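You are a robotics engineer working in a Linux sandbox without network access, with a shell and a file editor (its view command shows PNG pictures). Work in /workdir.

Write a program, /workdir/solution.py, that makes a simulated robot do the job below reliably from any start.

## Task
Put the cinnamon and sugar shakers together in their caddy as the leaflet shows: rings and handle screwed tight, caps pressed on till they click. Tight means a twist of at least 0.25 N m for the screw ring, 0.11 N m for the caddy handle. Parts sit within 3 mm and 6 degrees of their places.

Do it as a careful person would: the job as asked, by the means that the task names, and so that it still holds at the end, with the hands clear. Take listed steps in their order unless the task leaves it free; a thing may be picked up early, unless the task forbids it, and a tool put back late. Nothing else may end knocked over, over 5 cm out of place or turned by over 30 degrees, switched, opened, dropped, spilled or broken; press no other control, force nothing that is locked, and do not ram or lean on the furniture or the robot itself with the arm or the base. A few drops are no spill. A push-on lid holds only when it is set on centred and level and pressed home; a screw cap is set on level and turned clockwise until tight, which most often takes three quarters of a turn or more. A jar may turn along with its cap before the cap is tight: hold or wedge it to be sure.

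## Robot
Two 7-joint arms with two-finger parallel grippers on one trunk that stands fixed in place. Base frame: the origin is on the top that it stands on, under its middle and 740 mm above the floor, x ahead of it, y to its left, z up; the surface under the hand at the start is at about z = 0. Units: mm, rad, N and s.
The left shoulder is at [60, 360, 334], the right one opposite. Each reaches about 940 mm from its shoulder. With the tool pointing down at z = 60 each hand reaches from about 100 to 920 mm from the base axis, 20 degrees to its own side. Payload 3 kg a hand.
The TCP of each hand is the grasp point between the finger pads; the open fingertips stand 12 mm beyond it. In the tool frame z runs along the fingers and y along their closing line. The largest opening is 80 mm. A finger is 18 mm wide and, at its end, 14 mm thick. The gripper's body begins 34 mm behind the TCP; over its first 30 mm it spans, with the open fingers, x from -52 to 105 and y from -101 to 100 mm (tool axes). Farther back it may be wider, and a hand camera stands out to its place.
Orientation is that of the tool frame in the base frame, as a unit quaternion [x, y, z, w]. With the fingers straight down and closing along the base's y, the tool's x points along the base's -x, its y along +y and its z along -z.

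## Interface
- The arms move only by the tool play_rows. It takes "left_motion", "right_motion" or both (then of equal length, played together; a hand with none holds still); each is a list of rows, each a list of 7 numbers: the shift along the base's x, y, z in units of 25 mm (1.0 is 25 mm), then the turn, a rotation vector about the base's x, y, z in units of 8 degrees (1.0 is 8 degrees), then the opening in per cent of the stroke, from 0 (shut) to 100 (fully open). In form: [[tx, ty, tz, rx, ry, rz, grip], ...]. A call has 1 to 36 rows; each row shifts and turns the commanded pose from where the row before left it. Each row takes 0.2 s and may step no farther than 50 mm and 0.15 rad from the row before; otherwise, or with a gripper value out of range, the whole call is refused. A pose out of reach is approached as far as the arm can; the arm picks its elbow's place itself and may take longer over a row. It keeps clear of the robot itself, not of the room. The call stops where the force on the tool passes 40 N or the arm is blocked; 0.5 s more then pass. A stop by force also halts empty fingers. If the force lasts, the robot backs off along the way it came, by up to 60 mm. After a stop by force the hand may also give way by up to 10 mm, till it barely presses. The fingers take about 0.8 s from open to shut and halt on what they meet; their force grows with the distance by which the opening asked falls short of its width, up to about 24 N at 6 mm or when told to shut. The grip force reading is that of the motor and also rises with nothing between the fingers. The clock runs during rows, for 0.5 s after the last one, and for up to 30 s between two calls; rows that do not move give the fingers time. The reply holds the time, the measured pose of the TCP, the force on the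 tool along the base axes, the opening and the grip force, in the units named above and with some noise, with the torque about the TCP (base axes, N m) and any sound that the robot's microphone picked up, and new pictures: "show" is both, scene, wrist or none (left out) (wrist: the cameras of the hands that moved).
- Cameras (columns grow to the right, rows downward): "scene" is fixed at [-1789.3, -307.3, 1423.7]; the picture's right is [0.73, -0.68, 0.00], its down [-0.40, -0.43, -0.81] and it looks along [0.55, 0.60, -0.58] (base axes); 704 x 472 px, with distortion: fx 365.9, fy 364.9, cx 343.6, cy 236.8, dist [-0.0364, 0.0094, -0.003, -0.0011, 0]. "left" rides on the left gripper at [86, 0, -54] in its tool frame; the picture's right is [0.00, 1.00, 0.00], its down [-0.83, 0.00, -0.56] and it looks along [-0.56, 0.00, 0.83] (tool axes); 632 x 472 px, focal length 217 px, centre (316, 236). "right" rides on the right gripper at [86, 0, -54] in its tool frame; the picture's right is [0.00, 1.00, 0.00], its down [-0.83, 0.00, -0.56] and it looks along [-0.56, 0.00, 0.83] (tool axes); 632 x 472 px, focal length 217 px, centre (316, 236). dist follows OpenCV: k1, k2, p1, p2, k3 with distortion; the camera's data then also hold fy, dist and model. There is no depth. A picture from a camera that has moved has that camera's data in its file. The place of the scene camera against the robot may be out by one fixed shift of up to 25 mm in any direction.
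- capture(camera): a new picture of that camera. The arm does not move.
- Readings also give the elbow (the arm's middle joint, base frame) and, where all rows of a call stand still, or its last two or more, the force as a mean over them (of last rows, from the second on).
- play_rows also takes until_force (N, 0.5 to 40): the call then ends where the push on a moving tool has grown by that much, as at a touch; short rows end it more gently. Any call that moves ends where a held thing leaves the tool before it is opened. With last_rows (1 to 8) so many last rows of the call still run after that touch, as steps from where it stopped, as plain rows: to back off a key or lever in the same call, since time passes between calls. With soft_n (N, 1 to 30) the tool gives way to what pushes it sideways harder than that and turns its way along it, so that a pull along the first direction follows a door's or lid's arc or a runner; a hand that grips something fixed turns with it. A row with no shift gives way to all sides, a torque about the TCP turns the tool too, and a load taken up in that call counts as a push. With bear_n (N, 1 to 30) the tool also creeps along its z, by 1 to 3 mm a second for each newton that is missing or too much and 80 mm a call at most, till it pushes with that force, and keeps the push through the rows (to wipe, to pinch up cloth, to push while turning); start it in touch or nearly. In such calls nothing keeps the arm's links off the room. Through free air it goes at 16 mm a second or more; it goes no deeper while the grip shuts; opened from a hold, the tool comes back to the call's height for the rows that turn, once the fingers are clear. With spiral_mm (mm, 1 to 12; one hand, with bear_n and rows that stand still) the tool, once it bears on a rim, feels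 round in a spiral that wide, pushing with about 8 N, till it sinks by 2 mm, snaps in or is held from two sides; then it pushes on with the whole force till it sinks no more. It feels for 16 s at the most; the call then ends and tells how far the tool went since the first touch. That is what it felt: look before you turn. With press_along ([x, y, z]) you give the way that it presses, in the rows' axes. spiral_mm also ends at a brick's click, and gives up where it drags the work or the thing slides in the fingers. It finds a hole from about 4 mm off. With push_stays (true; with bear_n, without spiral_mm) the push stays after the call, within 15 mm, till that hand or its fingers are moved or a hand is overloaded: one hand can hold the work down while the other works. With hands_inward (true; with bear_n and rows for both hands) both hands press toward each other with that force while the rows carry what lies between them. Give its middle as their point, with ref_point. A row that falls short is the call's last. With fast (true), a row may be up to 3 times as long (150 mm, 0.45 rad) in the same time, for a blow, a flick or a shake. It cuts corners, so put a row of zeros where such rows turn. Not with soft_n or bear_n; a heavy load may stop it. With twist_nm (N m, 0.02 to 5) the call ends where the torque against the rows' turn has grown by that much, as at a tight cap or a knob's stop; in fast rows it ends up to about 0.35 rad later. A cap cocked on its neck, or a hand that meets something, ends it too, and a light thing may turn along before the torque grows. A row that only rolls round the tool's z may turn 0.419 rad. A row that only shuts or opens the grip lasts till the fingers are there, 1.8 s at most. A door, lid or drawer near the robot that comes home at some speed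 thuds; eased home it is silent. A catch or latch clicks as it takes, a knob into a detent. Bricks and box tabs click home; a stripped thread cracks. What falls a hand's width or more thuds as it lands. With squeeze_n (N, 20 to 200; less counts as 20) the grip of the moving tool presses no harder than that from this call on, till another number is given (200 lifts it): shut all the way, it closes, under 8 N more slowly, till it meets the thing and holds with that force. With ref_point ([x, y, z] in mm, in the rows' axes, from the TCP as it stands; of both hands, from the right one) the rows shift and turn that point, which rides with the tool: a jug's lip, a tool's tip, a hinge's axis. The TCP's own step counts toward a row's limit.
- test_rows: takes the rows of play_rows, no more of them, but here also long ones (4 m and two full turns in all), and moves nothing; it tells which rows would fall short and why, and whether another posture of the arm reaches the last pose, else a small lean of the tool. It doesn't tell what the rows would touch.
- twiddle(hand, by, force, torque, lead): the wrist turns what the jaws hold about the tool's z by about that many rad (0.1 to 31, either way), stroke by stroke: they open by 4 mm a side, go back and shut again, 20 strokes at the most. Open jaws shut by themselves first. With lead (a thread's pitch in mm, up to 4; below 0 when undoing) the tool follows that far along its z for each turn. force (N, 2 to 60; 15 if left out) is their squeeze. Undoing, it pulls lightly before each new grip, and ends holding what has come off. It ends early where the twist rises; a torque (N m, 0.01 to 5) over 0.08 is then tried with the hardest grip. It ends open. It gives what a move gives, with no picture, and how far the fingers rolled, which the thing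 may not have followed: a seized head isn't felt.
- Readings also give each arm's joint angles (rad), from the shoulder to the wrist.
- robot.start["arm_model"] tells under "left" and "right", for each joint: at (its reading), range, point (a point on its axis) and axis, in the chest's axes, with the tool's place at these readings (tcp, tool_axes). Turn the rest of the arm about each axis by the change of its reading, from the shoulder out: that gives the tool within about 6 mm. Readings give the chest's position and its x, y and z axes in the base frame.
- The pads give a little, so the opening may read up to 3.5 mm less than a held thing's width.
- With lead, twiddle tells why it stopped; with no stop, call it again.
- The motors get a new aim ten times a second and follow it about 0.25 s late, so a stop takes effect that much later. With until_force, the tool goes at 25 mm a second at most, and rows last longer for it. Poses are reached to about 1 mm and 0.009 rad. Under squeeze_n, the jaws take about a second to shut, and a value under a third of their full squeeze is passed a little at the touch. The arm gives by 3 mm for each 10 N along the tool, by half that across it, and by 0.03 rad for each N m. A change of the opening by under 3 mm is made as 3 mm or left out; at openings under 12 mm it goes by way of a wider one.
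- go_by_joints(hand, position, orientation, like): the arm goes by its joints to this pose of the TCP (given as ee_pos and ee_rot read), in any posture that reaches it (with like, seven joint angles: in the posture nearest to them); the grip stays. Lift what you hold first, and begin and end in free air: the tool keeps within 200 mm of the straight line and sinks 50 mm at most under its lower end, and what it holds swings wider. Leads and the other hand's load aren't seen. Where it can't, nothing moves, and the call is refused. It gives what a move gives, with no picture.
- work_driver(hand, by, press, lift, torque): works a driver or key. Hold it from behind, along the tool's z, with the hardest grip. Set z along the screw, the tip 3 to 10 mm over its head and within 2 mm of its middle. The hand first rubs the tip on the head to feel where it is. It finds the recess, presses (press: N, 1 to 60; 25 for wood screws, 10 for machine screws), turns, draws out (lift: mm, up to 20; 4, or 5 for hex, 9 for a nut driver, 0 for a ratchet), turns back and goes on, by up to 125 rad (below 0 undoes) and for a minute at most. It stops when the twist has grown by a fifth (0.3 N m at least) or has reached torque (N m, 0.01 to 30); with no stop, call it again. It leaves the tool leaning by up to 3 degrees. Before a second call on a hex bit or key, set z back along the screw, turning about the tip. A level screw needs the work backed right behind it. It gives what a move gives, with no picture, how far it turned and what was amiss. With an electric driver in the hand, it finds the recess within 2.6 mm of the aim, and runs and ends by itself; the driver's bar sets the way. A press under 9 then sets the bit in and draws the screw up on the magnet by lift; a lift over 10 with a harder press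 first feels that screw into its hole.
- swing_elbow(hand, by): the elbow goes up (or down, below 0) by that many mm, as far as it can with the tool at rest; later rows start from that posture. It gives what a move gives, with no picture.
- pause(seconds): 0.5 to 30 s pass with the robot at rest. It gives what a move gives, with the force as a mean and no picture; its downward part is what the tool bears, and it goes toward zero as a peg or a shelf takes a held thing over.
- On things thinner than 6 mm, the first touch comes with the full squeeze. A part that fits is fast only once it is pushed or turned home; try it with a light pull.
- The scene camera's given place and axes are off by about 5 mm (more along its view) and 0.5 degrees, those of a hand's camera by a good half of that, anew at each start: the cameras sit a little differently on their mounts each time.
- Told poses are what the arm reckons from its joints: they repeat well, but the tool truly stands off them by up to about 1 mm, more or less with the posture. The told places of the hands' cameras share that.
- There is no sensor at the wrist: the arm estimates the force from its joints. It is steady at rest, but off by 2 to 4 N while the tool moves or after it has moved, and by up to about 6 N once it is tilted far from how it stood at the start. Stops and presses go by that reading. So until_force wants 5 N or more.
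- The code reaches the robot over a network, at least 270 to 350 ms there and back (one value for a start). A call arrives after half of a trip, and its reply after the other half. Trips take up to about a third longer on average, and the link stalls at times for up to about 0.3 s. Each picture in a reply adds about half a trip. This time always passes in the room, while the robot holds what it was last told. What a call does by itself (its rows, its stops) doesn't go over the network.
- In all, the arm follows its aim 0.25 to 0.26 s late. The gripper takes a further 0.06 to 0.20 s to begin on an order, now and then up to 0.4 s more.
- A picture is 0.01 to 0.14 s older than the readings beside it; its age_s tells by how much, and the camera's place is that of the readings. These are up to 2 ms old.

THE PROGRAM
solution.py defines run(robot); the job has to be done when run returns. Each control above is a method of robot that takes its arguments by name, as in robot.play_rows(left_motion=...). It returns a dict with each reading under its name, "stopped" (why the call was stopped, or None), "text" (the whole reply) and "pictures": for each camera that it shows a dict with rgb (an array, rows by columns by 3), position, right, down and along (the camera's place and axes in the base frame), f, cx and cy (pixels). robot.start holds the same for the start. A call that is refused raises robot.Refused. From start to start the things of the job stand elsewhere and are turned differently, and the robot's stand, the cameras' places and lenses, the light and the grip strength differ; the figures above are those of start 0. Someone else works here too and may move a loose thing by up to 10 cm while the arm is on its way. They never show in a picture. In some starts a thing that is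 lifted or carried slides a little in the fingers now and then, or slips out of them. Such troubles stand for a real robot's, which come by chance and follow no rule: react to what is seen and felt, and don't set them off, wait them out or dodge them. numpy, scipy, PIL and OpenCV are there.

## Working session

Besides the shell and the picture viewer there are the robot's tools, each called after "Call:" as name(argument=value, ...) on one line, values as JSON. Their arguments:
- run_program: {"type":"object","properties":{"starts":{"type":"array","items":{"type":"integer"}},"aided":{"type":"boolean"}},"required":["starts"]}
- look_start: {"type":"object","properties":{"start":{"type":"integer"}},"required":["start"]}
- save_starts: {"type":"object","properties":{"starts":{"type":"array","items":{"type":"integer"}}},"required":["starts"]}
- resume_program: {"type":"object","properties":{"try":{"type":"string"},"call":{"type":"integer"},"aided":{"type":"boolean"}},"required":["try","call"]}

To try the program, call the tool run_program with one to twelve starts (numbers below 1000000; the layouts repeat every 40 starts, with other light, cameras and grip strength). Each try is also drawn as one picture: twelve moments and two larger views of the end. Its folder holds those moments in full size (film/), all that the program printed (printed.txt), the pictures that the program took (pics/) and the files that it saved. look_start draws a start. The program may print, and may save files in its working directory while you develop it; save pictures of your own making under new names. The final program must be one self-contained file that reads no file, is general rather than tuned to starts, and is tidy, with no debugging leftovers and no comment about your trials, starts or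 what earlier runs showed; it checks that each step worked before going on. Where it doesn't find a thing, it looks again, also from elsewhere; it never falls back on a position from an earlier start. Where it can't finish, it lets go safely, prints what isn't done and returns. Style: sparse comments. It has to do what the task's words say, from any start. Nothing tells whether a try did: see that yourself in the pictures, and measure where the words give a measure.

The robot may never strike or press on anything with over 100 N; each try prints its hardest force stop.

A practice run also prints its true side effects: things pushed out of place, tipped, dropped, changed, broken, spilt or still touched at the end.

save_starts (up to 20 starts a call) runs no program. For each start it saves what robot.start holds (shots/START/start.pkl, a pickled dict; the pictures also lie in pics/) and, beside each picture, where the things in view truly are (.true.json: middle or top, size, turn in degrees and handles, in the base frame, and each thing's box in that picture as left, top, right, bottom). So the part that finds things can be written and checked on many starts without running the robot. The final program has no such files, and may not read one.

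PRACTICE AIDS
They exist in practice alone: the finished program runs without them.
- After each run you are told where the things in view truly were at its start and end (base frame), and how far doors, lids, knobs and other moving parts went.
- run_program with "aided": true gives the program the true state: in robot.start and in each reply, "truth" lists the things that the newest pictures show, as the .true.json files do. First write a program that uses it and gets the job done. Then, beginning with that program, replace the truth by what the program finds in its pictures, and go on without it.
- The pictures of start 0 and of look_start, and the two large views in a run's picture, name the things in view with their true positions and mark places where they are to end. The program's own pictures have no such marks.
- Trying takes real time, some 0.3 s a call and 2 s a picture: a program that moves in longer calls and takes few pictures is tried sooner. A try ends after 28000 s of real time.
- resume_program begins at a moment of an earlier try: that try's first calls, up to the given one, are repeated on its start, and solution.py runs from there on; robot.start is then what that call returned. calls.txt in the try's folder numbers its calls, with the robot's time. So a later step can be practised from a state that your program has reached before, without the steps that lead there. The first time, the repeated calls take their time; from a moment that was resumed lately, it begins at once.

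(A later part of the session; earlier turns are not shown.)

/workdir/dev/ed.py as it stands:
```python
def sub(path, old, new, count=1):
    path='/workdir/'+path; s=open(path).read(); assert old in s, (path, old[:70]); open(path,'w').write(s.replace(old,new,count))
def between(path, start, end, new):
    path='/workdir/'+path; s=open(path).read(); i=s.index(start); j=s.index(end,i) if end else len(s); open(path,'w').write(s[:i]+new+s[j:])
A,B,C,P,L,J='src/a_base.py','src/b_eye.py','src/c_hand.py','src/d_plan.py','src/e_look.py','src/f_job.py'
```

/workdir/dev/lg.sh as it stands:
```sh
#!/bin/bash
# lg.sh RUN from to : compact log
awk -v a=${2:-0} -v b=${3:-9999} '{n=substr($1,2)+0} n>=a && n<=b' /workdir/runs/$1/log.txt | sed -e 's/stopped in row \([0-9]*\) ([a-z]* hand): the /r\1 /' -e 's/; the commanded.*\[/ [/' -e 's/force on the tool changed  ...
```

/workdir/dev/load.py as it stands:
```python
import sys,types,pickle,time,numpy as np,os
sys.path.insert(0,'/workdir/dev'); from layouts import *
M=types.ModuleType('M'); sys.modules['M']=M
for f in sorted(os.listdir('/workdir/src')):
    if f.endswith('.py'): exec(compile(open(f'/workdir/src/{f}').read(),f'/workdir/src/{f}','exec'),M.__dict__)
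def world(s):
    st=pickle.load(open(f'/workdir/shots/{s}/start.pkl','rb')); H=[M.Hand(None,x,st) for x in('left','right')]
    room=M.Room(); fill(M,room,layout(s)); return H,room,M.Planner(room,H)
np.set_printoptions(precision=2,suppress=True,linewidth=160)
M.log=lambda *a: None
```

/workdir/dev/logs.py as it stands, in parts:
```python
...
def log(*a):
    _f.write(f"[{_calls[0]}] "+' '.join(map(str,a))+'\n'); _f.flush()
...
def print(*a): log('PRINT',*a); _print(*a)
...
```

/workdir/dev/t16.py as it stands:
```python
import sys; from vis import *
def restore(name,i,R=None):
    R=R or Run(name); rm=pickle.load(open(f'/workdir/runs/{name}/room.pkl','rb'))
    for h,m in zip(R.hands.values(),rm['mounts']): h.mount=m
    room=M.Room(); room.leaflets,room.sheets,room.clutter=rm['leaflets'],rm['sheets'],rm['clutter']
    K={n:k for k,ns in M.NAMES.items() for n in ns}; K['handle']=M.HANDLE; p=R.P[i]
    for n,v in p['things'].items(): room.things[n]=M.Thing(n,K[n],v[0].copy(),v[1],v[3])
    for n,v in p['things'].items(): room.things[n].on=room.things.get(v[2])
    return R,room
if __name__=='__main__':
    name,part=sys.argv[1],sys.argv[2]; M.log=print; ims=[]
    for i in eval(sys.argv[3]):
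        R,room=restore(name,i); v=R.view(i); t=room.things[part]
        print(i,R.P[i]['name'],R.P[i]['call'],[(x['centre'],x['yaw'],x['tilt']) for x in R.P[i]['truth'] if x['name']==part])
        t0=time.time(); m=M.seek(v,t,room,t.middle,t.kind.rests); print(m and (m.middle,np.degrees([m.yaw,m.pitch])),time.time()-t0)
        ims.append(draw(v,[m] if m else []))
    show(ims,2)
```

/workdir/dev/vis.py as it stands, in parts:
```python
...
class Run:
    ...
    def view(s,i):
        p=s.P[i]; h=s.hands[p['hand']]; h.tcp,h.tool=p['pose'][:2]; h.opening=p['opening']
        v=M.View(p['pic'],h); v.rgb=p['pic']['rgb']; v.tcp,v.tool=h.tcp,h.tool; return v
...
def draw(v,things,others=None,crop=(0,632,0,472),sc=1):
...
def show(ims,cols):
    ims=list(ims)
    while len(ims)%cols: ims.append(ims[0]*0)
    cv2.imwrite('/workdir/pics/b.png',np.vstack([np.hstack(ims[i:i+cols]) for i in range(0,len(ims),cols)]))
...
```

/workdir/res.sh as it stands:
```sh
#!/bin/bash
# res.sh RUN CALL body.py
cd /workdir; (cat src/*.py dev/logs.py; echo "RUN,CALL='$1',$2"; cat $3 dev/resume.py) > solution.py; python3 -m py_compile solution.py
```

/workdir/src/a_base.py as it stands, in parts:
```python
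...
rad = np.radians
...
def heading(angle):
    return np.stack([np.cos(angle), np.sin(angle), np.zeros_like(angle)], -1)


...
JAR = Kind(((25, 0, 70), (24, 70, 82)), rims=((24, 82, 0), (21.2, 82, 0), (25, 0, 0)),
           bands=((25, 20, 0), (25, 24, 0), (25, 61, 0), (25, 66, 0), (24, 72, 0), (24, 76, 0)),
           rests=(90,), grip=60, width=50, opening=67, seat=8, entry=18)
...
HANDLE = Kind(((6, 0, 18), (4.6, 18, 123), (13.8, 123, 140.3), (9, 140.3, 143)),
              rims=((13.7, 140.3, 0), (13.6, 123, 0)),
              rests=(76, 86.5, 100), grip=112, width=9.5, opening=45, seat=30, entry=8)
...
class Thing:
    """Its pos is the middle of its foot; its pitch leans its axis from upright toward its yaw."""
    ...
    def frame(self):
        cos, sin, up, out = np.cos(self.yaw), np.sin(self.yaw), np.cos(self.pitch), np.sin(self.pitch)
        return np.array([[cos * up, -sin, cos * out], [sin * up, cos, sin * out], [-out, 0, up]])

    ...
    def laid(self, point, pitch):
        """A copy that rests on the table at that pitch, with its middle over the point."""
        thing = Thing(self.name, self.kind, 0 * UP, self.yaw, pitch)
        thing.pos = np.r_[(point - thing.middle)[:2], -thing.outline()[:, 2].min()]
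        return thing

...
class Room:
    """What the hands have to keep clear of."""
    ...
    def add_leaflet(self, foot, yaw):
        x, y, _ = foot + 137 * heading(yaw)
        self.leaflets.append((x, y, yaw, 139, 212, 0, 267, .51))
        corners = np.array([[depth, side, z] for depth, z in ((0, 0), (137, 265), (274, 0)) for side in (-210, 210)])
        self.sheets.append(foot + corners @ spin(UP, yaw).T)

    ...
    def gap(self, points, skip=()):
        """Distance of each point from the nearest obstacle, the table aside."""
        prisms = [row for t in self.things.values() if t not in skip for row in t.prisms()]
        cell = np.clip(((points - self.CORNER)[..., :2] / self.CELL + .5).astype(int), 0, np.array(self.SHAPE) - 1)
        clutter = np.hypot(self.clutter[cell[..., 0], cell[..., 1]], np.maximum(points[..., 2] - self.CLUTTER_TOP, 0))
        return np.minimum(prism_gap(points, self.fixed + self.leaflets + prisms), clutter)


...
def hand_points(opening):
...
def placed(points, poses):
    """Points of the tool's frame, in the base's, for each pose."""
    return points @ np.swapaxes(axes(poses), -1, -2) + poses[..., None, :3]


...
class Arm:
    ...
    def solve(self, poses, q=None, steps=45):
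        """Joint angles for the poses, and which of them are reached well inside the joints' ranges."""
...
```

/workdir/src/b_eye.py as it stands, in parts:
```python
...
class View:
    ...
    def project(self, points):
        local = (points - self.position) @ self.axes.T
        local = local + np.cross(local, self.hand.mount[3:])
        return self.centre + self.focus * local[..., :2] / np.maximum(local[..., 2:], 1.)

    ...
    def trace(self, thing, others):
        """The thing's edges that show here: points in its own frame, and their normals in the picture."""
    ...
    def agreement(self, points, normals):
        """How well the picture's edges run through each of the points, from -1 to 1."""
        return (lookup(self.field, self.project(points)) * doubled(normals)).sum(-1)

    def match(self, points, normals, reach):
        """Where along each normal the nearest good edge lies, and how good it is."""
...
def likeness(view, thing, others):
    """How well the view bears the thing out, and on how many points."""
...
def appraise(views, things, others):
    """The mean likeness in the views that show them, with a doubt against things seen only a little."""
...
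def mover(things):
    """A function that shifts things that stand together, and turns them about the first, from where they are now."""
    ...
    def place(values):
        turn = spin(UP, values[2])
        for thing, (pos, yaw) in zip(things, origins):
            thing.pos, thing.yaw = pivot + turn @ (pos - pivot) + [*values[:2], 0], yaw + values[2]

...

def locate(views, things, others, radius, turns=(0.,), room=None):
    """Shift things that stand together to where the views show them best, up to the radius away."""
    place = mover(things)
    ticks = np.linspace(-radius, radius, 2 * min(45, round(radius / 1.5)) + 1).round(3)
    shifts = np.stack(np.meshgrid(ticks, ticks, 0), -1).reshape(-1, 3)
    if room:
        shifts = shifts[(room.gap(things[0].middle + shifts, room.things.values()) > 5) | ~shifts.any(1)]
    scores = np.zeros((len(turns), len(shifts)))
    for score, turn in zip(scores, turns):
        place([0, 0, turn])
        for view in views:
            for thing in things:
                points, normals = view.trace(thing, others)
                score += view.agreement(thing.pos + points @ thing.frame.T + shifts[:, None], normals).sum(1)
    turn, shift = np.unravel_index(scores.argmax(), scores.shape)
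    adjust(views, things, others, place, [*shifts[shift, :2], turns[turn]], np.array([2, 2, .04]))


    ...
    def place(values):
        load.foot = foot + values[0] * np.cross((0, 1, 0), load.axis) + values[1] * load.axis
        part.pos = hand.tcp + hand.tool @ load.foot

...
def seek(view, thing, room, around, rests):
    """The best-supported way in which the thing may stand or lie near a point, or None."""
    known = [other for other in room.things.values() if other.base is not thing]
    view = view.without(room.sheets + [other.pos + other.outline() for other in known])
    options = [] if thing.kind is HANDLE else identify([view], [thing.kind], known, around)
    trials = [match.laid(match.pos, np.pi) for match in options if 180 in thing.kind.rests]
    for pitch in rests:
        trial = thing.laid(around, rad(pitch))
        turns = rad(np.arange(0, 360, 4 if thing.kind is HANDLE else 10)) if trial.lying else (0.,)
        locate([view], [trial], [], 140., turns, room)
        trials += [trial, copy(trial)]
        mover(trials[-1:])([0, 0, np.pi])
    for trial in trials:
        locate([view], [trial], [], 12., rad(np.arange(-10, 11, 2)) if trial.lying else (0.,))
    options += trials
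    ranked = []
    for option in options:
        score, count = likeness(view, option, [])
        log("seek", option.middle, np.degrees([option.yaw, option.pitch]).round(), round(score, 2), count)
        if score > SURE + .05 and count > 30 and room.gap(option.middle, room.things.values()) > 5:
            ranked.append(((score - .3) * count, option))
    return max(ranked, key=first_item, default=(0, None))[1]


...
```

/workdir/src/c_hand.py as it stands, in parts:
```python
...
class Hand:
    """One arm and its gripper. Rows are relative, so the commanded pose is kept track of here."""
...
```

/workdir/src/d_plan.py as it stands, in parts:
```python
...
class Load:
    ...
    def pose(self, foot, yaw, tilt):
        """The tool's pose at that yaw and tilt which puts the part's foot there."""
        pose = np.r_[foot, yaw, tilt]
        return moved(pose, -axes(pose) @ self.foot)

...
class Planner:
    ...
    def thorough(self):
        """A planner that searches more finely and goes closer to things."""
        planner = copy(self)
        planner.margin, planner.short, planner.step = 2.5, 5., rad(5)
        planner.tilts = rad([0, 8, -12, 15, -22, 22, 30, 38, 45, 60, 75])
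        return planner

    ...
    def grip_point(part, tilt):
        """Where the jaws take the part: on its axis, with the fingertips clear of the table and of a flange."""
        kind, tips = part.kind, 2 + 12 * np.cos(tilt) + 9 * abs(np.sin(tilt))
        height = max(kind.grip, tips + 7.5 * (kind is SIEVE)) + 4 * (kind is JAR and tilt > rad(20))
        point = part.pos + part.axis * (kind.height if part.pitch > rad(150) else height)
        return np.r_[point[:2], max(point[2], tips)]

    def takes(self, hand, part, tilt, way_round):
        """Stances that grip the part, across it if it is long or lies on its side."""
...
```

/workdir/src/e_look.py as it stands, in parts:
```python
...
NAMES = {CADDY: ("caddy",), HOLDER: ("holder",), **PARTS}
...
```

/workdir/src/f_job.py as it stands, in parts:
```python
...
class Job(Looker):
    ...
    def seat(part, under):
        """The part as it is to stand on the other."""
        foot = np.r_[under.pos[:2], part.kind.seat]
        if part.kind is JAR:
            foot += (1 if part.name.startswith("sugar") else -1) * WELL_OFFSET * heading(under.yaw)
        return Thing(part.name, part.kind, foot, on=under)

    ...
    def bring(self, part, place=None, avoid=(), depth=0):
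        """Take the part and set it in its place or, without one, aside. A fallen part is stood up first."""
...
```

```bash
cd /workdir/dev && cat > e24.py <<'EOF'
from ed import *
sub(B,'def locate(views, things, others, radius, turns=(0.,), room=None):','def locate(views, things, others, radius, turns=(0.,), room=None, step=1.5):')
sub(B,'round(radius / 1.5))','round(radius / step))')
between(B,'''    trials = [match.laid''','''    ranked = []''','''    trials = [match.laid(match.pos, np.pi) for match in options if 180 in thing.kind.rests]
    rough = copy(view)
    rough.field = cv2.GaussianBlur(view.field, (0, 0), 1.2)
    for pitch in rests:
        tiles = [thing.laid(around + shift, rad(pitch)) for shift in np.mgrid[-100:101:100, -100:101:100, 0:1].reshape(3, -1).T]
        turns = rad(np.arange(0, 360, 4 if thing.kind is HANDLE else 10)) if pitch < 180 else (0.,)
        for trial in tiles:
            locate([rough], [trial], [], 51., turns, room, step=3.)
        for trial in sorted(tiles, key=lambda trial: -appraise([view], [trial], []))[:2]:
            trials += [trial, copy(trial)]
            mover(trials[-1:])([0, 0, np.pi])
    for trial in trials:
        locate([view], [trial], [], 9., rad(np.arange(-8, 9, 2)) if trial.lying else (0.,))
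    options += trials
''')
EOF
python3 e24.py && python3 t16.py 033_start1 "cinnamon shaker" "[21,22,23,33]"; cat > t19.py <<'EOF'
from vis import *
import re
def old(name,i):
    R=Run(name); room=M.Room(); K={n:k for k,ns in M.NAMES.items() for n in ns}; K['handle']=M.HANDLE; p=R.P[i]
    for n,v in p['things'].items(): room.things[n]=M.Thing(n,K[n],v[0].copy(),v[1])
    for n,v in p['things'].items(): room.things[n].on=room.things.get(v[2])
    l=next(l for l in open(f'/workdir/runs/{name}/log.txt') if 'mounts' in l); a,b=l.split('mounts')[1].split('leaflets')
    for h,m in zip(R.hands.values(),eval(a,{'array':np.array})): h.mount=m/[1,1,1,57,57,57]
    for x,y,yaw in eval(b): room.add_leaflet(np.array([x,y,0])-137*M.heading(yaw),yaw)
    return R,room
M.log=print; ims=[]
for name,i,part,tn,around in(('029_start3',52,'white cap','white cap',[277,63,0]),('029_start3',53,'white cap','white cap',[277,63,0]),('029_start0',71,'handle','caddy handle',[399,99,0]),('029_start0',72,'handle','caddy handle',[399,99,0])):
    R,room=old(name,i); v=R.view(i); t=room.things[part]; t.on=None
    print(name,i,R.P[i]['name'],[(x['centre'],x['yaw'],x['tilt']) for x in R.P[i]['truth'] if x['name']==tn])
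    t0=time.time(); m=M.seek(v,t,room,np.array(around,float),t.kind.rests); print(m and (m.middle,np.degrees([m.yaw,m.pitch])),time.time()-t0)
    ims.append(draw(v,[m] if m else []))
show(ims,2)
EOF
python3 t19.py
```

```text
21 overlook 96 [([236.0, -319.0, 25.0], 74.0, 90)]
seek [ 240.42 -338.02   25.  ] [89. 90.] 0.33 309
seek [ 243.61 -334.97   25.  ] [261.  90.] 0.27 251
seek [ 233.05 -343.66   25.  ] [76. 90.] 0.3 304
seek [ 243.46 -335.24   25.  ] [261.  90.] 0.27 251
None 5.19981575012207
22 overlook 101 [([236.0, -319.0, 25.0], 74.0, 90)]
seek [ 235.38 -320.65   25.  ] [344.  90.] 0.61 309
seek [ 235.39 -320.4    25.  ] [523.  90.] 0.47 259
seek [ 235.35 -320.6    25.  ] [344.  90.] 0.61 309
seek [ 235.42 -320.38   25.  ] [523.  90.] 0.47 259
(array([ 235.38, -320.65,   25.  ]), array([343.85,  90.  ])) 4.637063503265381
23 overlook 106 [([236.0, -319.0, 25.0], 74.0, 90)]
seek [ 241.3  -340.91   25.  ] [87. 90.] 0.37 309
seek [ 249.02 -336.39   25.  ] [276.  90.] 0.29 243
seek [ 217.04 -341.1    25.  ] [49. 90.] 0.29 254
seek [ 221.71 -340.75   25.  ] [218.  90.] 0.26 162
None 4.889972448348999
33 scan 131 [([236.0, -319.0, 25.0], 74.0, 90)]
seek [ 236.66 -319.71   25.  ] [344.  90.] 0.52 316
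seek [ 237.11 -320.13   25.  ] [524.  90.] 0.46 266
seek [ 236.81 -338.48   25.  ] [80. 90.] 0.32 316
seek [ 238.58 -337.33   25.  ] [263.  90.] 0.2 258
(array([ 236.66, -319.71,   25.  ]), array([344.48,  90.  ])) 5.629321575164795
029_start3 52 overlook [([342.0, 62.0, 8.0], -117.0, 180)]
found [341.55  61.9    0.  ] 0.64
seek [341.55  61.9    8.  ] [-0.  0.] 0.72 78
seek [341.55  61.99   8.  ] [ -0. 180.] 0.77 126
seek [335.65  58.19  22.  ] [37. 90.] 0.45 127
seek [335.57  58.03  22.  ] [217.  90.] 0.49 79
seek [330.5  91.2  22. ] [127.  90.] 0.4 88
seek [330.57  90.86  22.  ] [307.  90.] 0.42 27
seek [341.54  61.99   8.  ] [  3. 180.] 0.75 126
seek [341.54  61.99   8.  ] [183. 180.] 0.75 126
seek [337.88  60.02   8.  ] [  3. 180.] 0.5 126
seek [337.88  60.02   8.  ] [183. 180.] 0.5 126
(array([341.55,  61.99,   8.  ]), array([ -0., 180.])) 2.2130935192108154
029_start3 53 spot white cap [([342.0, 62.0, 8.0], -117.0, 180)]
found [341.55  61.8    0.  ] 0.65
seek [341.55  61.8    8.  ] [-0.  0.] 0.67 76
seek [341.69  61.99   8.  ] [ -0. 180.] 0.75 124
seek [343.89  64.63  22.  ] [252.  90.] 0.32 125
seek [348.37  67.69  22.  ] [433.  90.] 0.35 78
seek [311.99  64.46  22.  ] [149.  90.] 0.21 126
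seek [316.2   70.95  22.  ] [330.  90.] 0.21 78
seek [341.69  62.     8.  ] [ -0. 180.] 0.75 124
seek [341.69  62.     8.  ] [180. 180.] 0.75 124
seek [332.34 112.9    8.  ] [ -0. 180.] 0.4 23
seek [332.34 112.9    8.  ] [180. 180.] 0.4 23
(array([341.69,  61.99,   8.  ]), array([ -0., 180.])) 1.3848347663879395
029_start0 71 spot handle [([341.0, 146.0, 25.0], 54.0, 100)]
seek [343.03 141.69  23.12] [135.  76.] 0.33 111
seek [334.55 150.17  23.12] [315.  76.] 0.59 52
seek [346.1  143.89  23.12] [141.  76.] 0.29 108
seek [338.13 153.81  23.12] [321.  76.] 0.42 49
seek [338.76 145.79  10.63] [134.  86.] 0.56 113
seek [334.83 149.19  10.63] [315.  86.] 0.6 50
seek [338.75 145.81  10.63] [134.  86.] 0.56 113
seek [334.71 149.32  10.63] [315.  86.] 0.6 50
seek [340.3  144.67  25.54] [134. 100.] 0.69 113
seek [347.11 142.99  25.54] [317. 100.] 0.55 42
seek [340.29 144.7   25.54] [135. 100.] 0.69 113
seek [344.94 139.47  25.54] [314. 100.] 0.56 44
(array([340.3 , 144.67,  25.54]), array([134.5, 100. ])) 13.322050094604492
029_start0 72 spot handle [([341.0, 146.0, 25.0], 54.0, 100)]
seek [283.37 122.68  23.12] [42. 76.] 0.17 140
seek [277.77 111.1   23.12] [233.  76.] 0.02 87
seek [345.72 142.52  23.12] [144.  76.] 0.27 108
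seek [348.3  141.58  23.12] [316.  76.] 0.38 41
seek [342.69 150.85  10.63] [140.  86.] 0.48 112
seek [339.77 156.91  10.63] [318.  86.] 0.49 47
seek [342.68 150.71  10.63] [140.  86.] 0.49 112
seek [338.27 154.59  10.63] [318.  86.] 0.37 48
seek [340.81 145.8   25.54] [135. 100.] 0.65 113
seek [346.4  141.24  25.54] [323. 100.] 0.38 42
seek [340.78 145.72  25.54] [135. 100.] 0.65 113
seek [340.06 137.7   25.54] [322. 100.] 0.52 45
(array([340.78, 145.72,  25.54]), array([135.14, 100.  ])) 12.091887712478638
```

View /workdir/pics/b.png

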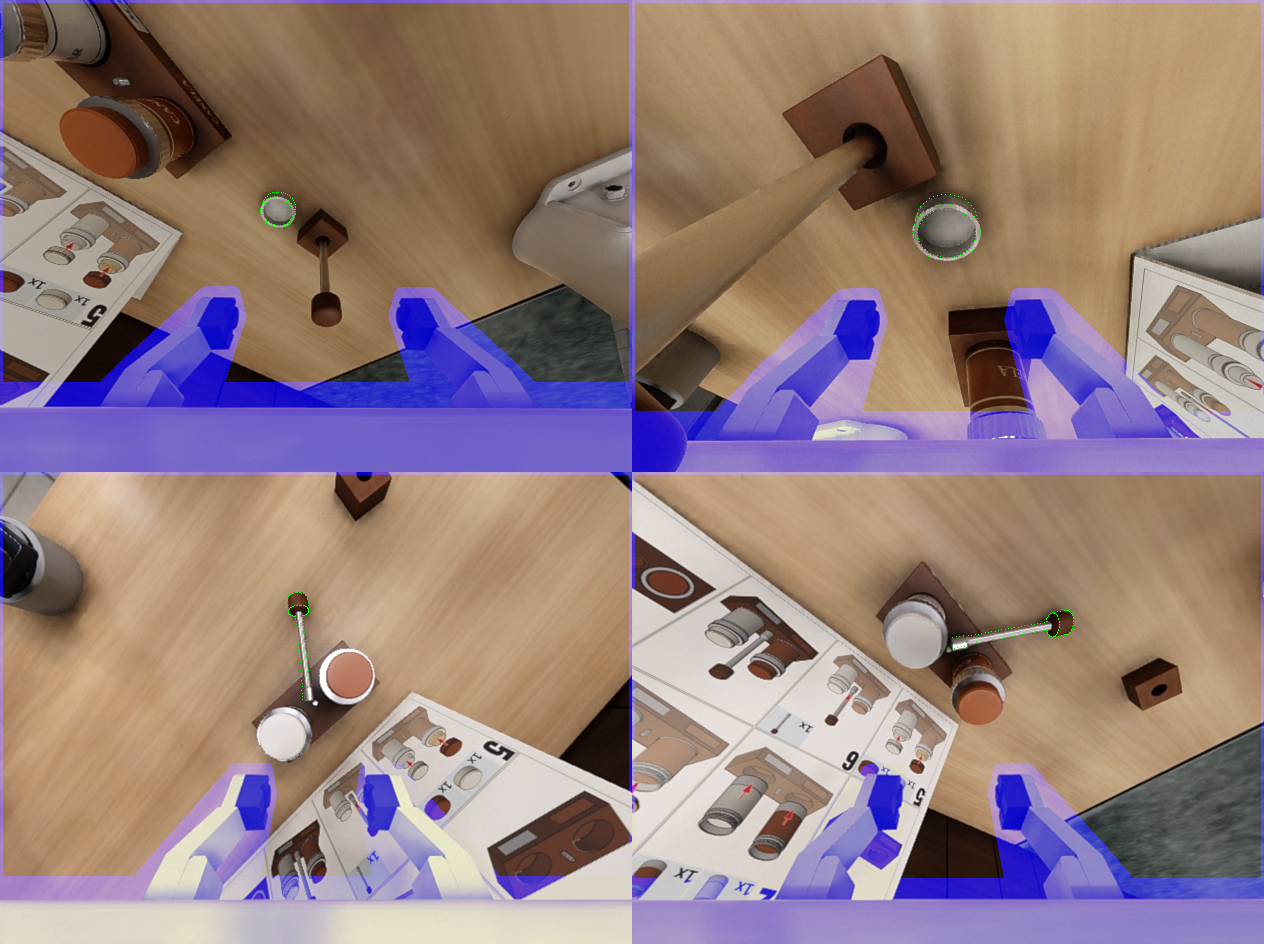

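```bash
cd /workdir/dev && cat > t20.py <<'EOF'
from t16 import *
ims=[]
for i in (21,22,23):
    R,room=restore('033_start1',i); v=R.view(i); t=room.things['cinnamon shaker']; t.yaw=np.radians(344); t=t.laid(np.array([236,-320,0.]),np.pi/2)
    M.locate([v],[t],[],3.,np.radians([-2,0,2]))
    p,n=v.trace(t,[]); w=t.pos+p@t.frame.T; a=v.agreement(w,n)
    print(i,t.middle,M.likeness(v,t,[]),a.sum(),{int(z):round(float(a[np.abs(p[:,2]-z)<.01].mean()),2) for z in(0,20,24,61,66,72,76,82)}, room.gap(t.middle,room.things.values()))
    c=v.project(t.middle).astype(int); ims.append(draw(v,[t],[],(c[0]-60,c[0]+60,c[1]-50,c[1]+50),3.5))
show(ims,3)
EOF
python3 t20.py
```

```text
21 [ 235.11 -321.     25.  ] (np.float64(0.5494588772046057), 238) 99.35219239385 {0: 0.55, 20: 0.32, 24: 0.6, 61: 0.32, 66: 0.55, 72: 0.27, 76: -0.16, 82: 0.47} 34.0
22 [ 235.41 -320.59   25.  ] (np.float64(0.6090158370862412), 309) 172.61318794253935 {0: 0.59, 20: 0.65, 24: 0.71, 61: 0.64, 66: 0.72, 72: 0.14, 76: -0.05, 82: 0.61} 34.0
23 [ 234.98 -321.52   25.  ] (np.float64(0.5132403378439246), 239) 83.36629171826408 {0: 0.51, 20: 0.48, 24: 0.33, 61: 0.19, 66: 0.49, 72: 0.38, 76: -0.19, 82: 0.22} 32.0
```

View /workdir/pics/b.png

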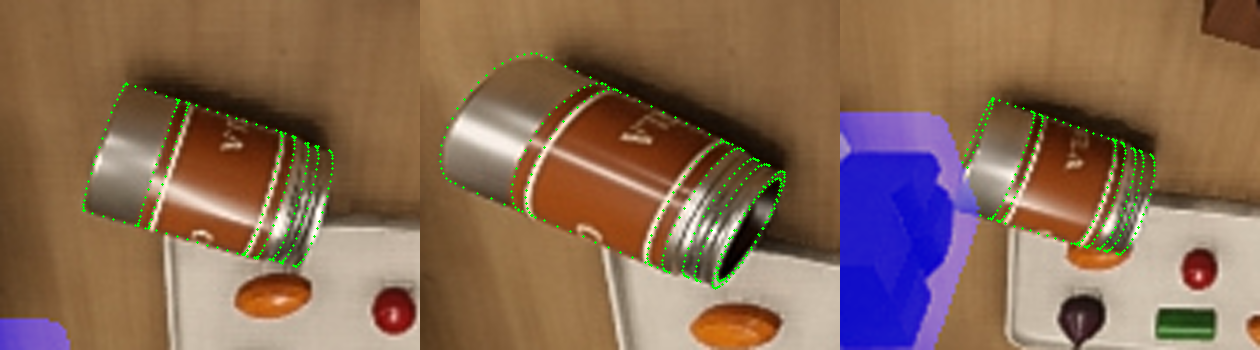

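```bash
cd /workdir/dev && cat > e25.py <<'EOF'
from ed import *
sub(A,", (24, 72, 0), (24, 76, 0)),","),")
sub(B,'''        place([0, 0, turn])
        for view in views:
            for thing in things:
                points, normals = view.trace(thing, others)
                score += view.agreement(thing.pos + points @ thing.frame.T + shifts[:, None], normals).sum(1)
''','''        place([0, 0, turn])
        count = 30
        for view, thing in product(views, things):
            points, normals = view.trace(thing, others)
            score += view.agreement(thing.pos + points @ thing.frame.T + shifts[:, None], normals).sum(1)
            count += len(points)
        score /= count ** .7
''')
EOF
python3 e25.py && python3 t16.py 033_start1 "cinnamon shaker" "[21,22,23,33]" | grep -v ^seek; python3 t19.py | grep -vE "^seek|^found"
```

```text
21 overlook 96 [([236.0, -319.0, 25.0], 74.0, 90)]
(array([ 235.2 , -320.83,   25.  ]), array([343.63,  90.  ])) 4.304270267486572
22 overlook 101 [([236.0, -319.0, 25.0], 74.0, 90)]
(array([ 235.27, -320.77,   25.  ]), array([343.67,  90.  ])) 3.7240331172943115
23 overlook 106 [([236.0, -319.0, 25.0], 74.0, 90)]
None 3.7725255489349365
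33 scan 131 [([236.0, -319.0, 25.0], 74.0, 90)]
(array([ 236.64, -319.69,   25.  ]), array([344.6,  90. ])) 4.279229164123535
029_start3 52 overlook [([342.0, 62.0, 8.0], -117.0, 180)]
(array([341.55,  61.99,   8.  ]), array([ -0., 180.])) 2.2499446868896484
029_start3 53 spot white cap [([342.0, 62.0, 8.0], -117.0, 180)]
(array([341.69,  61.99,   8.  ]), array([ -0., 180.])) 1.4323124885559082
029_start0 71 spot handle [([341.0, 146.0, 25.0], 54.0, 100)]
(array([342.58, 147.01,  25.54]), array([137.17, 100.  ])) 13.567880392074585
029_start0 72 spot handle [([341.0, 146.0, 25.0], 54.0, 100)]
(array([340.78, 145.72,  25.54]), array([135.14, 100.  ])) 11.790717601776123
```

```bash
cd /workdir && cat > dev/b4.py <<'EOF'
def _body(self):
    t=self.things['cinnamon shaker']; t.pos=np.array([281.5,-219,0]); self.lost.append(t)
    self.bring(t,self.seat(t,self.things['caddy']))
EOF
./res.sh 033_start1 91 dev/b4.py
```

```text
(no output)
```

Call:
resume_program(try="033_start1", call=91, aided=true)

```text
start 1: the program ran to its end; ended at 289 s after 43 calls; force stops 0; side effects: none; picture: runs/034_start1/film.png
truly, at the start (base frame, mm): shaker caddy middle [301.0, 145.0, 19.0], turned 58.0 degrees; cinnamon shaker middle [209.0, -211.0, 41.0], turned -100.0 degrees; gold sieve middle [388.0, 297.0, 12.0], turned 92.0 degrees; sugar shaker middle [468.0, 292.0, 41.0], turned 44.0 degrees; silver sieve middle [138.0, -108.0, 12.0], turned 134.0 degrees; screw ring middle [269.0, -19.0, 7.0], turned -41.0 degrees; screw ring middle [168.0, 195.0, 7.0], turned -46.0 degrees; white cap middle [377.0, 374.0, 8.0], turned -12.0 degrees; caddy handle middle [246.0, 306.0, 77.0], turned 59.0 degrees; leaflet middle [510.0, 24.0, 133.0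], turned -85.0 degrees; handle holder middle [246.0, 306.0, 15.0], turned -121.0 degrees
truly, at the end (base frame, mm): shaker caddy middle [340.0, -140.0, 19.0], turned 80.0 degrees; cinnamon shaker middle [236.0, -319.0, 25.0], turned 74.0 degrees; gold sieve middle [388.0, 297.0, 12.0], turned 92.0 degrees; sugar shaker middle [468.0, 292.0, 41.0], turned 44.0 degrees; silver sieve middle [138.0, -108.0, 12.0], turned 134.0 degrees; screw ring middle [269.0, -19.0, 7.0], turned -41.0 degrees; screw ring middle [168.0, 195.0, 7.0], turned -46.0 degrees; white cap middle [377.0, 374.0, 8.0], turned -12.0 degrees; caddy handle middle [246.0, 306.0, 77.0], turned 59.0 degrees; candied orange middle [319.0, -964.0, 12.0], turned 21.0 degrees; fruit dish middle [317.0, -930.0, 6.0], turned -90.0 degrees; paper crown middle [302.0, -1075.0, 20.0], turned -90.0 degrees
Not finished: the cinnamon shaker could not be brought to its place
```

```bash
cd /workdir; dev/lg.sh 034_start1 0 600 170 | grep -vE "found|pinpoint\?" | head -50
```

```text
[0] BRING cinnamon shaker cinnamon shaker
[0] OVERLOOK [ 281.5 -219. 41. ]
[0] TAKE_STANCE left:[ 282. -219. 205.] y-84 t0 
[5] FOLLOW cinnamon shaker [ 281.5 -219. 41. ] 
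[5] seek [ 236.56 -338.06 25. ] [81. 90.] 0.32 259
[5] seek [ 236.34 -336.84 25. ] [260. 90.] 0.29 209
[5] seek [ 235.89 -338.48 25. ] [79. 90.] 0.31 259
[5] seek [ 234.25 -338.33 25. ] [254. 90.] 0.29 205
[5] OVERLOOK [ 411.5 -219. 41. ]
[5] TAKE_STANCE left:[ 412. -219. 205.] y-44 t0 
[10] FOLLOW cinnamon shaker [ 411.5 -219. 41. ] 
[10] seek [ 289.68 -345.86 25. ] [150. 90.] 0.29 259
[10] seek [ 285.96 -353.02 25. ] [331. 90.] 0.18 196
[10] seek [ 261.63 -261.13 25. ] [53. 90.] 0.12 257
[10] seek [ 254.18 -269.24 25. ] [233. 90.] 0.11 209
[10] OVERLOOK [281.5 -89. 41. ]
[10] TAKE_STANCE left:[282. -89. 205.] y-79 t0 
[15] FOLLOW cinnamon shaker [281.5 -89. 41. ] 
[15] seek [368.18 -94.7 25. ] [68. 90.] 0.17 57
[15] seek [368.04 -95. 25. ] [248. 90.] 0.13 33
[15] seek [ 168.67 -244.9 25. ] [348. 90.] 0.12 259
[15] seek [ 167.46 -246.21 25. ] [528. 90.] 0.1 212
[15] OVERLOOK [ 151.5 -219. 41. ]
[15] OVERLOOK [ 281.5 -349. 41. ]
[40] FOLLOW cinnamon shaker [390.09 110.93 0. ] 
[40] seek [421.27 -16.09 25. ] [-6. 90.] 0.12 99
[40] seek [421.38 -13.15 25. ] [176. 90.] 0.1 157
[40] seek [251.85 258.94 25. ] [-4. 90.] 0.1 197
[40] seek [253.55 258.82 25. ] [176. 90.] 0.07 151
[40] FOLLOW cinnamon shaker [229.26 110.33 0. ] 
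[40] seek [170.29 177.25 25. ] [12. 90.] 0.14 179
[40] seek [166.59 186.07 25. ] [192. 90.] 0.11 125
[40] seek [318.17 157.42 25. ] [182. 90.] 0.1 259
[40] seek [317.71 155.75 25. ] [358. 90.] 0.08 211
[40] FOLLOW cinnamon shaker [229.86 340.13 0. ] 
[40] seek [111.75 461.5 25. ] [239. 90.] 0.28 264
[40] seek [108.66 463.04 25. ] [420. 90.] 0.17 216
[40] seek [102.52 251.1 25. ] [109. 90.] 0.23 259
[40] seek [ 99.21 249.87 25. ] [289. 90.] 0.14 216
[40] FOLLOW cinnamon shaker [391.48 340.13 0. ] 
[40] seek [492.04 240.1 25. ] [150. 90.] 0.3 38
[40] seek [492.08 238.22 25. ] [332. 90.] 0.37 16
[40] seek [425.05 233.48 25. ] [277. 90.] 0.15 87
[40] seek [425.12 230.28 25. ] [458. 90.] 0.11 132
[40] FOLLOW cinnamon shaker [391.38 569.53 0. ] 
[40] seek [531.57 658.98 25. ] [185. 90.] 0.15 264
[40] seek [528.18 658.74 25. ] [365. 90.] 0.17 216
[40] seek [242.91 661.67 25. ] [179. 90.] 0.17 211
[40] seek [230.22 661.1 25. ] [361. 90.] 0.15 259
[40] FOLLOW cinnamon shaker [230.87 569.93 0. ] 
```

```bash
cd /workdir/dev && cat > e26.py <<'EOF'
from ed import *
between(B,'''    for pitch in rests:
        tiles''','''    for trial in trials:
        locate''','''    for pitch in rests:
        tiles = []
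        for x, y, yaw in product((-100, 0, 100), (-100, 0, 100), range(0, 360, 30) if pitch < 180 else [0]):
            tiles.append(Thing(thing.name, thing.kind, around, rad(yaw)).laid(around + [x, y, 0], rad(pitch)))
            turns = rad(np.arange(-12, 13, 4 if thing.kind is HANDLE else 12))
            locate([rough], tiles[-1:], [], 51., turns if pitch < 180 else (0.,), room, step=3.)
        for trial in sorted(tiles, key=lambda trial: -appraise([view], [trial], []))[:3]:
            trials += [trial, copy(trial)]
            mover(trials[-1:])([0, 0, np.pi])
''')
EOF
python3 e26.py && python3 t16.py 033_start1 "cinnamon shaker" "[21,22,23,33]" | grep -v ^seek;  python3 t16.py 034_start1 "cinnamon shaker" "[0,1,2,12]" | grep -v ^seek; python3 t19.py | grep -vE "^seek|^found"; cd ..; dev/lg.sh 034_start1 40 600 170 | grep -vE "found|pinpoint\?|seek|FOLLOW" | head
```

```text
21 overlook 96 [([236.0, -319.0, 25.0], 74.0, 90)]
(array([ 235.22, -320.92,   25.  ]), array([-15.92,  90.  ])) 5.253974199295044
22 overlook 101 [([236.0, -319.0, 25.0], 74.0, 90)]
(array([ 235.4 , -320.65,   25.  ]), array([-16.06,  90.  ])) 4.329304218292236
23 overlook 106 [([236.0, -319.0, 25.0], 74.0, 90)]
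(array([ 236.82, -321.95,   25.  ]), array([-13.1,  90. ])) 4.32028603553772
33 scan 131 [([236.0, -319.0, 25.0], 74.0, 90)]
(array([ 236.68, -319.69,   25.  ]), array([-15.92,  90.  ])) 5.136154651641846
0 overlook 5 [([236.0, -319.0, 25.0], 74.0, 90)]
(array([ 235.25, -320.97,   25.  ]), array([343.71,  90.  ])) 5.082510232925415
1 overlook 10 [([236.0, -319.0, 25.0], 74.0, 90)]
(array([ 235.55, -320.94,   25.  ]), array([343.99,  90.  ])) 3.4355721473693848
2 overlook 15 [([236.0, -319.0, 25.0], 74.0, 90)]
(array([ 236.33, -321.46,   25.  ]), array([165.31,  90.  ])) 4.62800407409668
12 scan 40 [([236.0, -319.0, 25.0], 74.0, 90)]
(array([ 236.98, -319.67,   25.  ]), array([344.46,  90.  ])) 5.0814220905303955
029_start3 52 overlook [([342.0, 62.0, 8.0], -117.0, 180)]
(array([341.55,  61.99,   8.  ]), array([ -0., 180.])) 2.8867664337158203
029_start3 53 spot white cap [([342.0, 62.0, 8.0], -117.0, 180)]
(array([341.69,  61.99,   8.  ]), array([ -0., 180.])) 1.9107019901275635
029_start0 71 spot handle [([341.0, 146.0, 25.0], 54.0, 100)]
(array([342.7 , 147.26,  25.54]), array([137.43, 100.  ])) 14.56456446647644
029_start0 72 spot handle [([341.0, 146.0, 25.0], 54.0, 100)]
(array([342.59, 147.77,  25.54]), array([137.45, 100.  ])) 13.765212535858154
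[40] CLEAR_FOR cinnamon shaker cinnamon shaker 
[40] DRAG_OUT cinnamon shaker
[40] PRINT Not finished: the cinnamon shaker could not be brought to its place
[40] RECOVER
[43] cpu 48.440724946
```

```bash
cd /workdir/dev && cat > t21.py <<'EOF'
from t16 import *
R,room=restore('034_start1',12); st=pickle.load(open('/workdir/shots/1/start.pkl','rb')); H=[M.Hand(None,x,st) for x in('left','right')]
P=M.Planner(room,H); t=room.things['cinnamon shaker']; t.yaw=np.radians(344); x=t.laid(np.array([236,-320,0.]),np.pi/2); t.pos,t.pitch=x.pos,x.pitch
for pl in (P,P.thorough()):
  for h in H:
    for way in(1,-1):
        o=[]
        for tilt in np.radians([-28,-12,0,15,30,45,60]):
            p=pl.grip_point(t,tilt); pose=np.r_[p,t.yaw+np.radians(90+90*way),tilt]; q,ok=h.arm.solve(pose[None]) 
            pts=M.placed(M.hand_points(67),pose[None])
            o.append(f"{len(pl.takes(h,t,tilt,way))}:{room.gap(pts,[t]).min():.0f}")
        print(h.side,way,p,*o)
EOF
python3 t21.py
```

```text
left 1 [ 258.11 -326.34   25.  ] 0:0 0:0 0:0 0:0 0:0 0:-11 0:-31
left -1 [ 258.11 -326.34   25.  ] 0:0 0:0 0:0 0:0 0:0 0:0 0:0
right 1 [ 258.11 -326.34   25.  ] 0:0 0:0 0:0 0:0 0:0 0:-11 0:-31
right -1 [ 258.11 -326.34   25.  ] 0:0 0:0 0:0 0:0 0:0 0:0 0:0
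left 1 [ 258.11 -326.34   25.  ] 0:0 0:0 0:0 0:0 0:0 0:-11 0:-31
left -1 [ 258.11 -326.34   25.  ] 0:0 0:0 0:0 0:0 0:0 0:0 0:0
right 1 [ 258.11 -326.34   25.  ] 0:0 0:0 0:0 0:0 0:0 0:-11 0:-31
right -1 [ 258.11 -326.34   25.  ] 0:0 0:0 0:0 0:0 0:0 0:0 0:0
```

```bash
cd /workdir && ls && wc -l src/*.py && cat mk.sh res.sh
```

```text
__pycache__
dev
mk.sh
pics
res.sh
runs
shots
solution.py
src
start0
tab.py
  370 src/a_base.py
  410 src/b_eye.py
  130 src/c_hand.py
  418 src/d_plan.py
  211 src/e_look.py
  439 src/f_job.py
 1978 total
#!/bin/bash
# mk.sh aid | log | final
cd /workdir
case $1 in aid) X="dev/aid.py dev/logs.py";; log) X="dev/logs.py";; *) X="";; esac
cat src/*.py $X > solution.py; [ -z "$X" ] && sed -i "/^ *log(/d" solution.py; true && python3 -m py_compile solution.py
#!/bin/bash
# res.sh RUN CALL body.py
cd /workdir; (cat src/*.py dev/logs.py; echo "RUN,CALL='$1',$2"; cat $3 dev/resume.py) > solution.py; python3 -m py_compile solution.py
```

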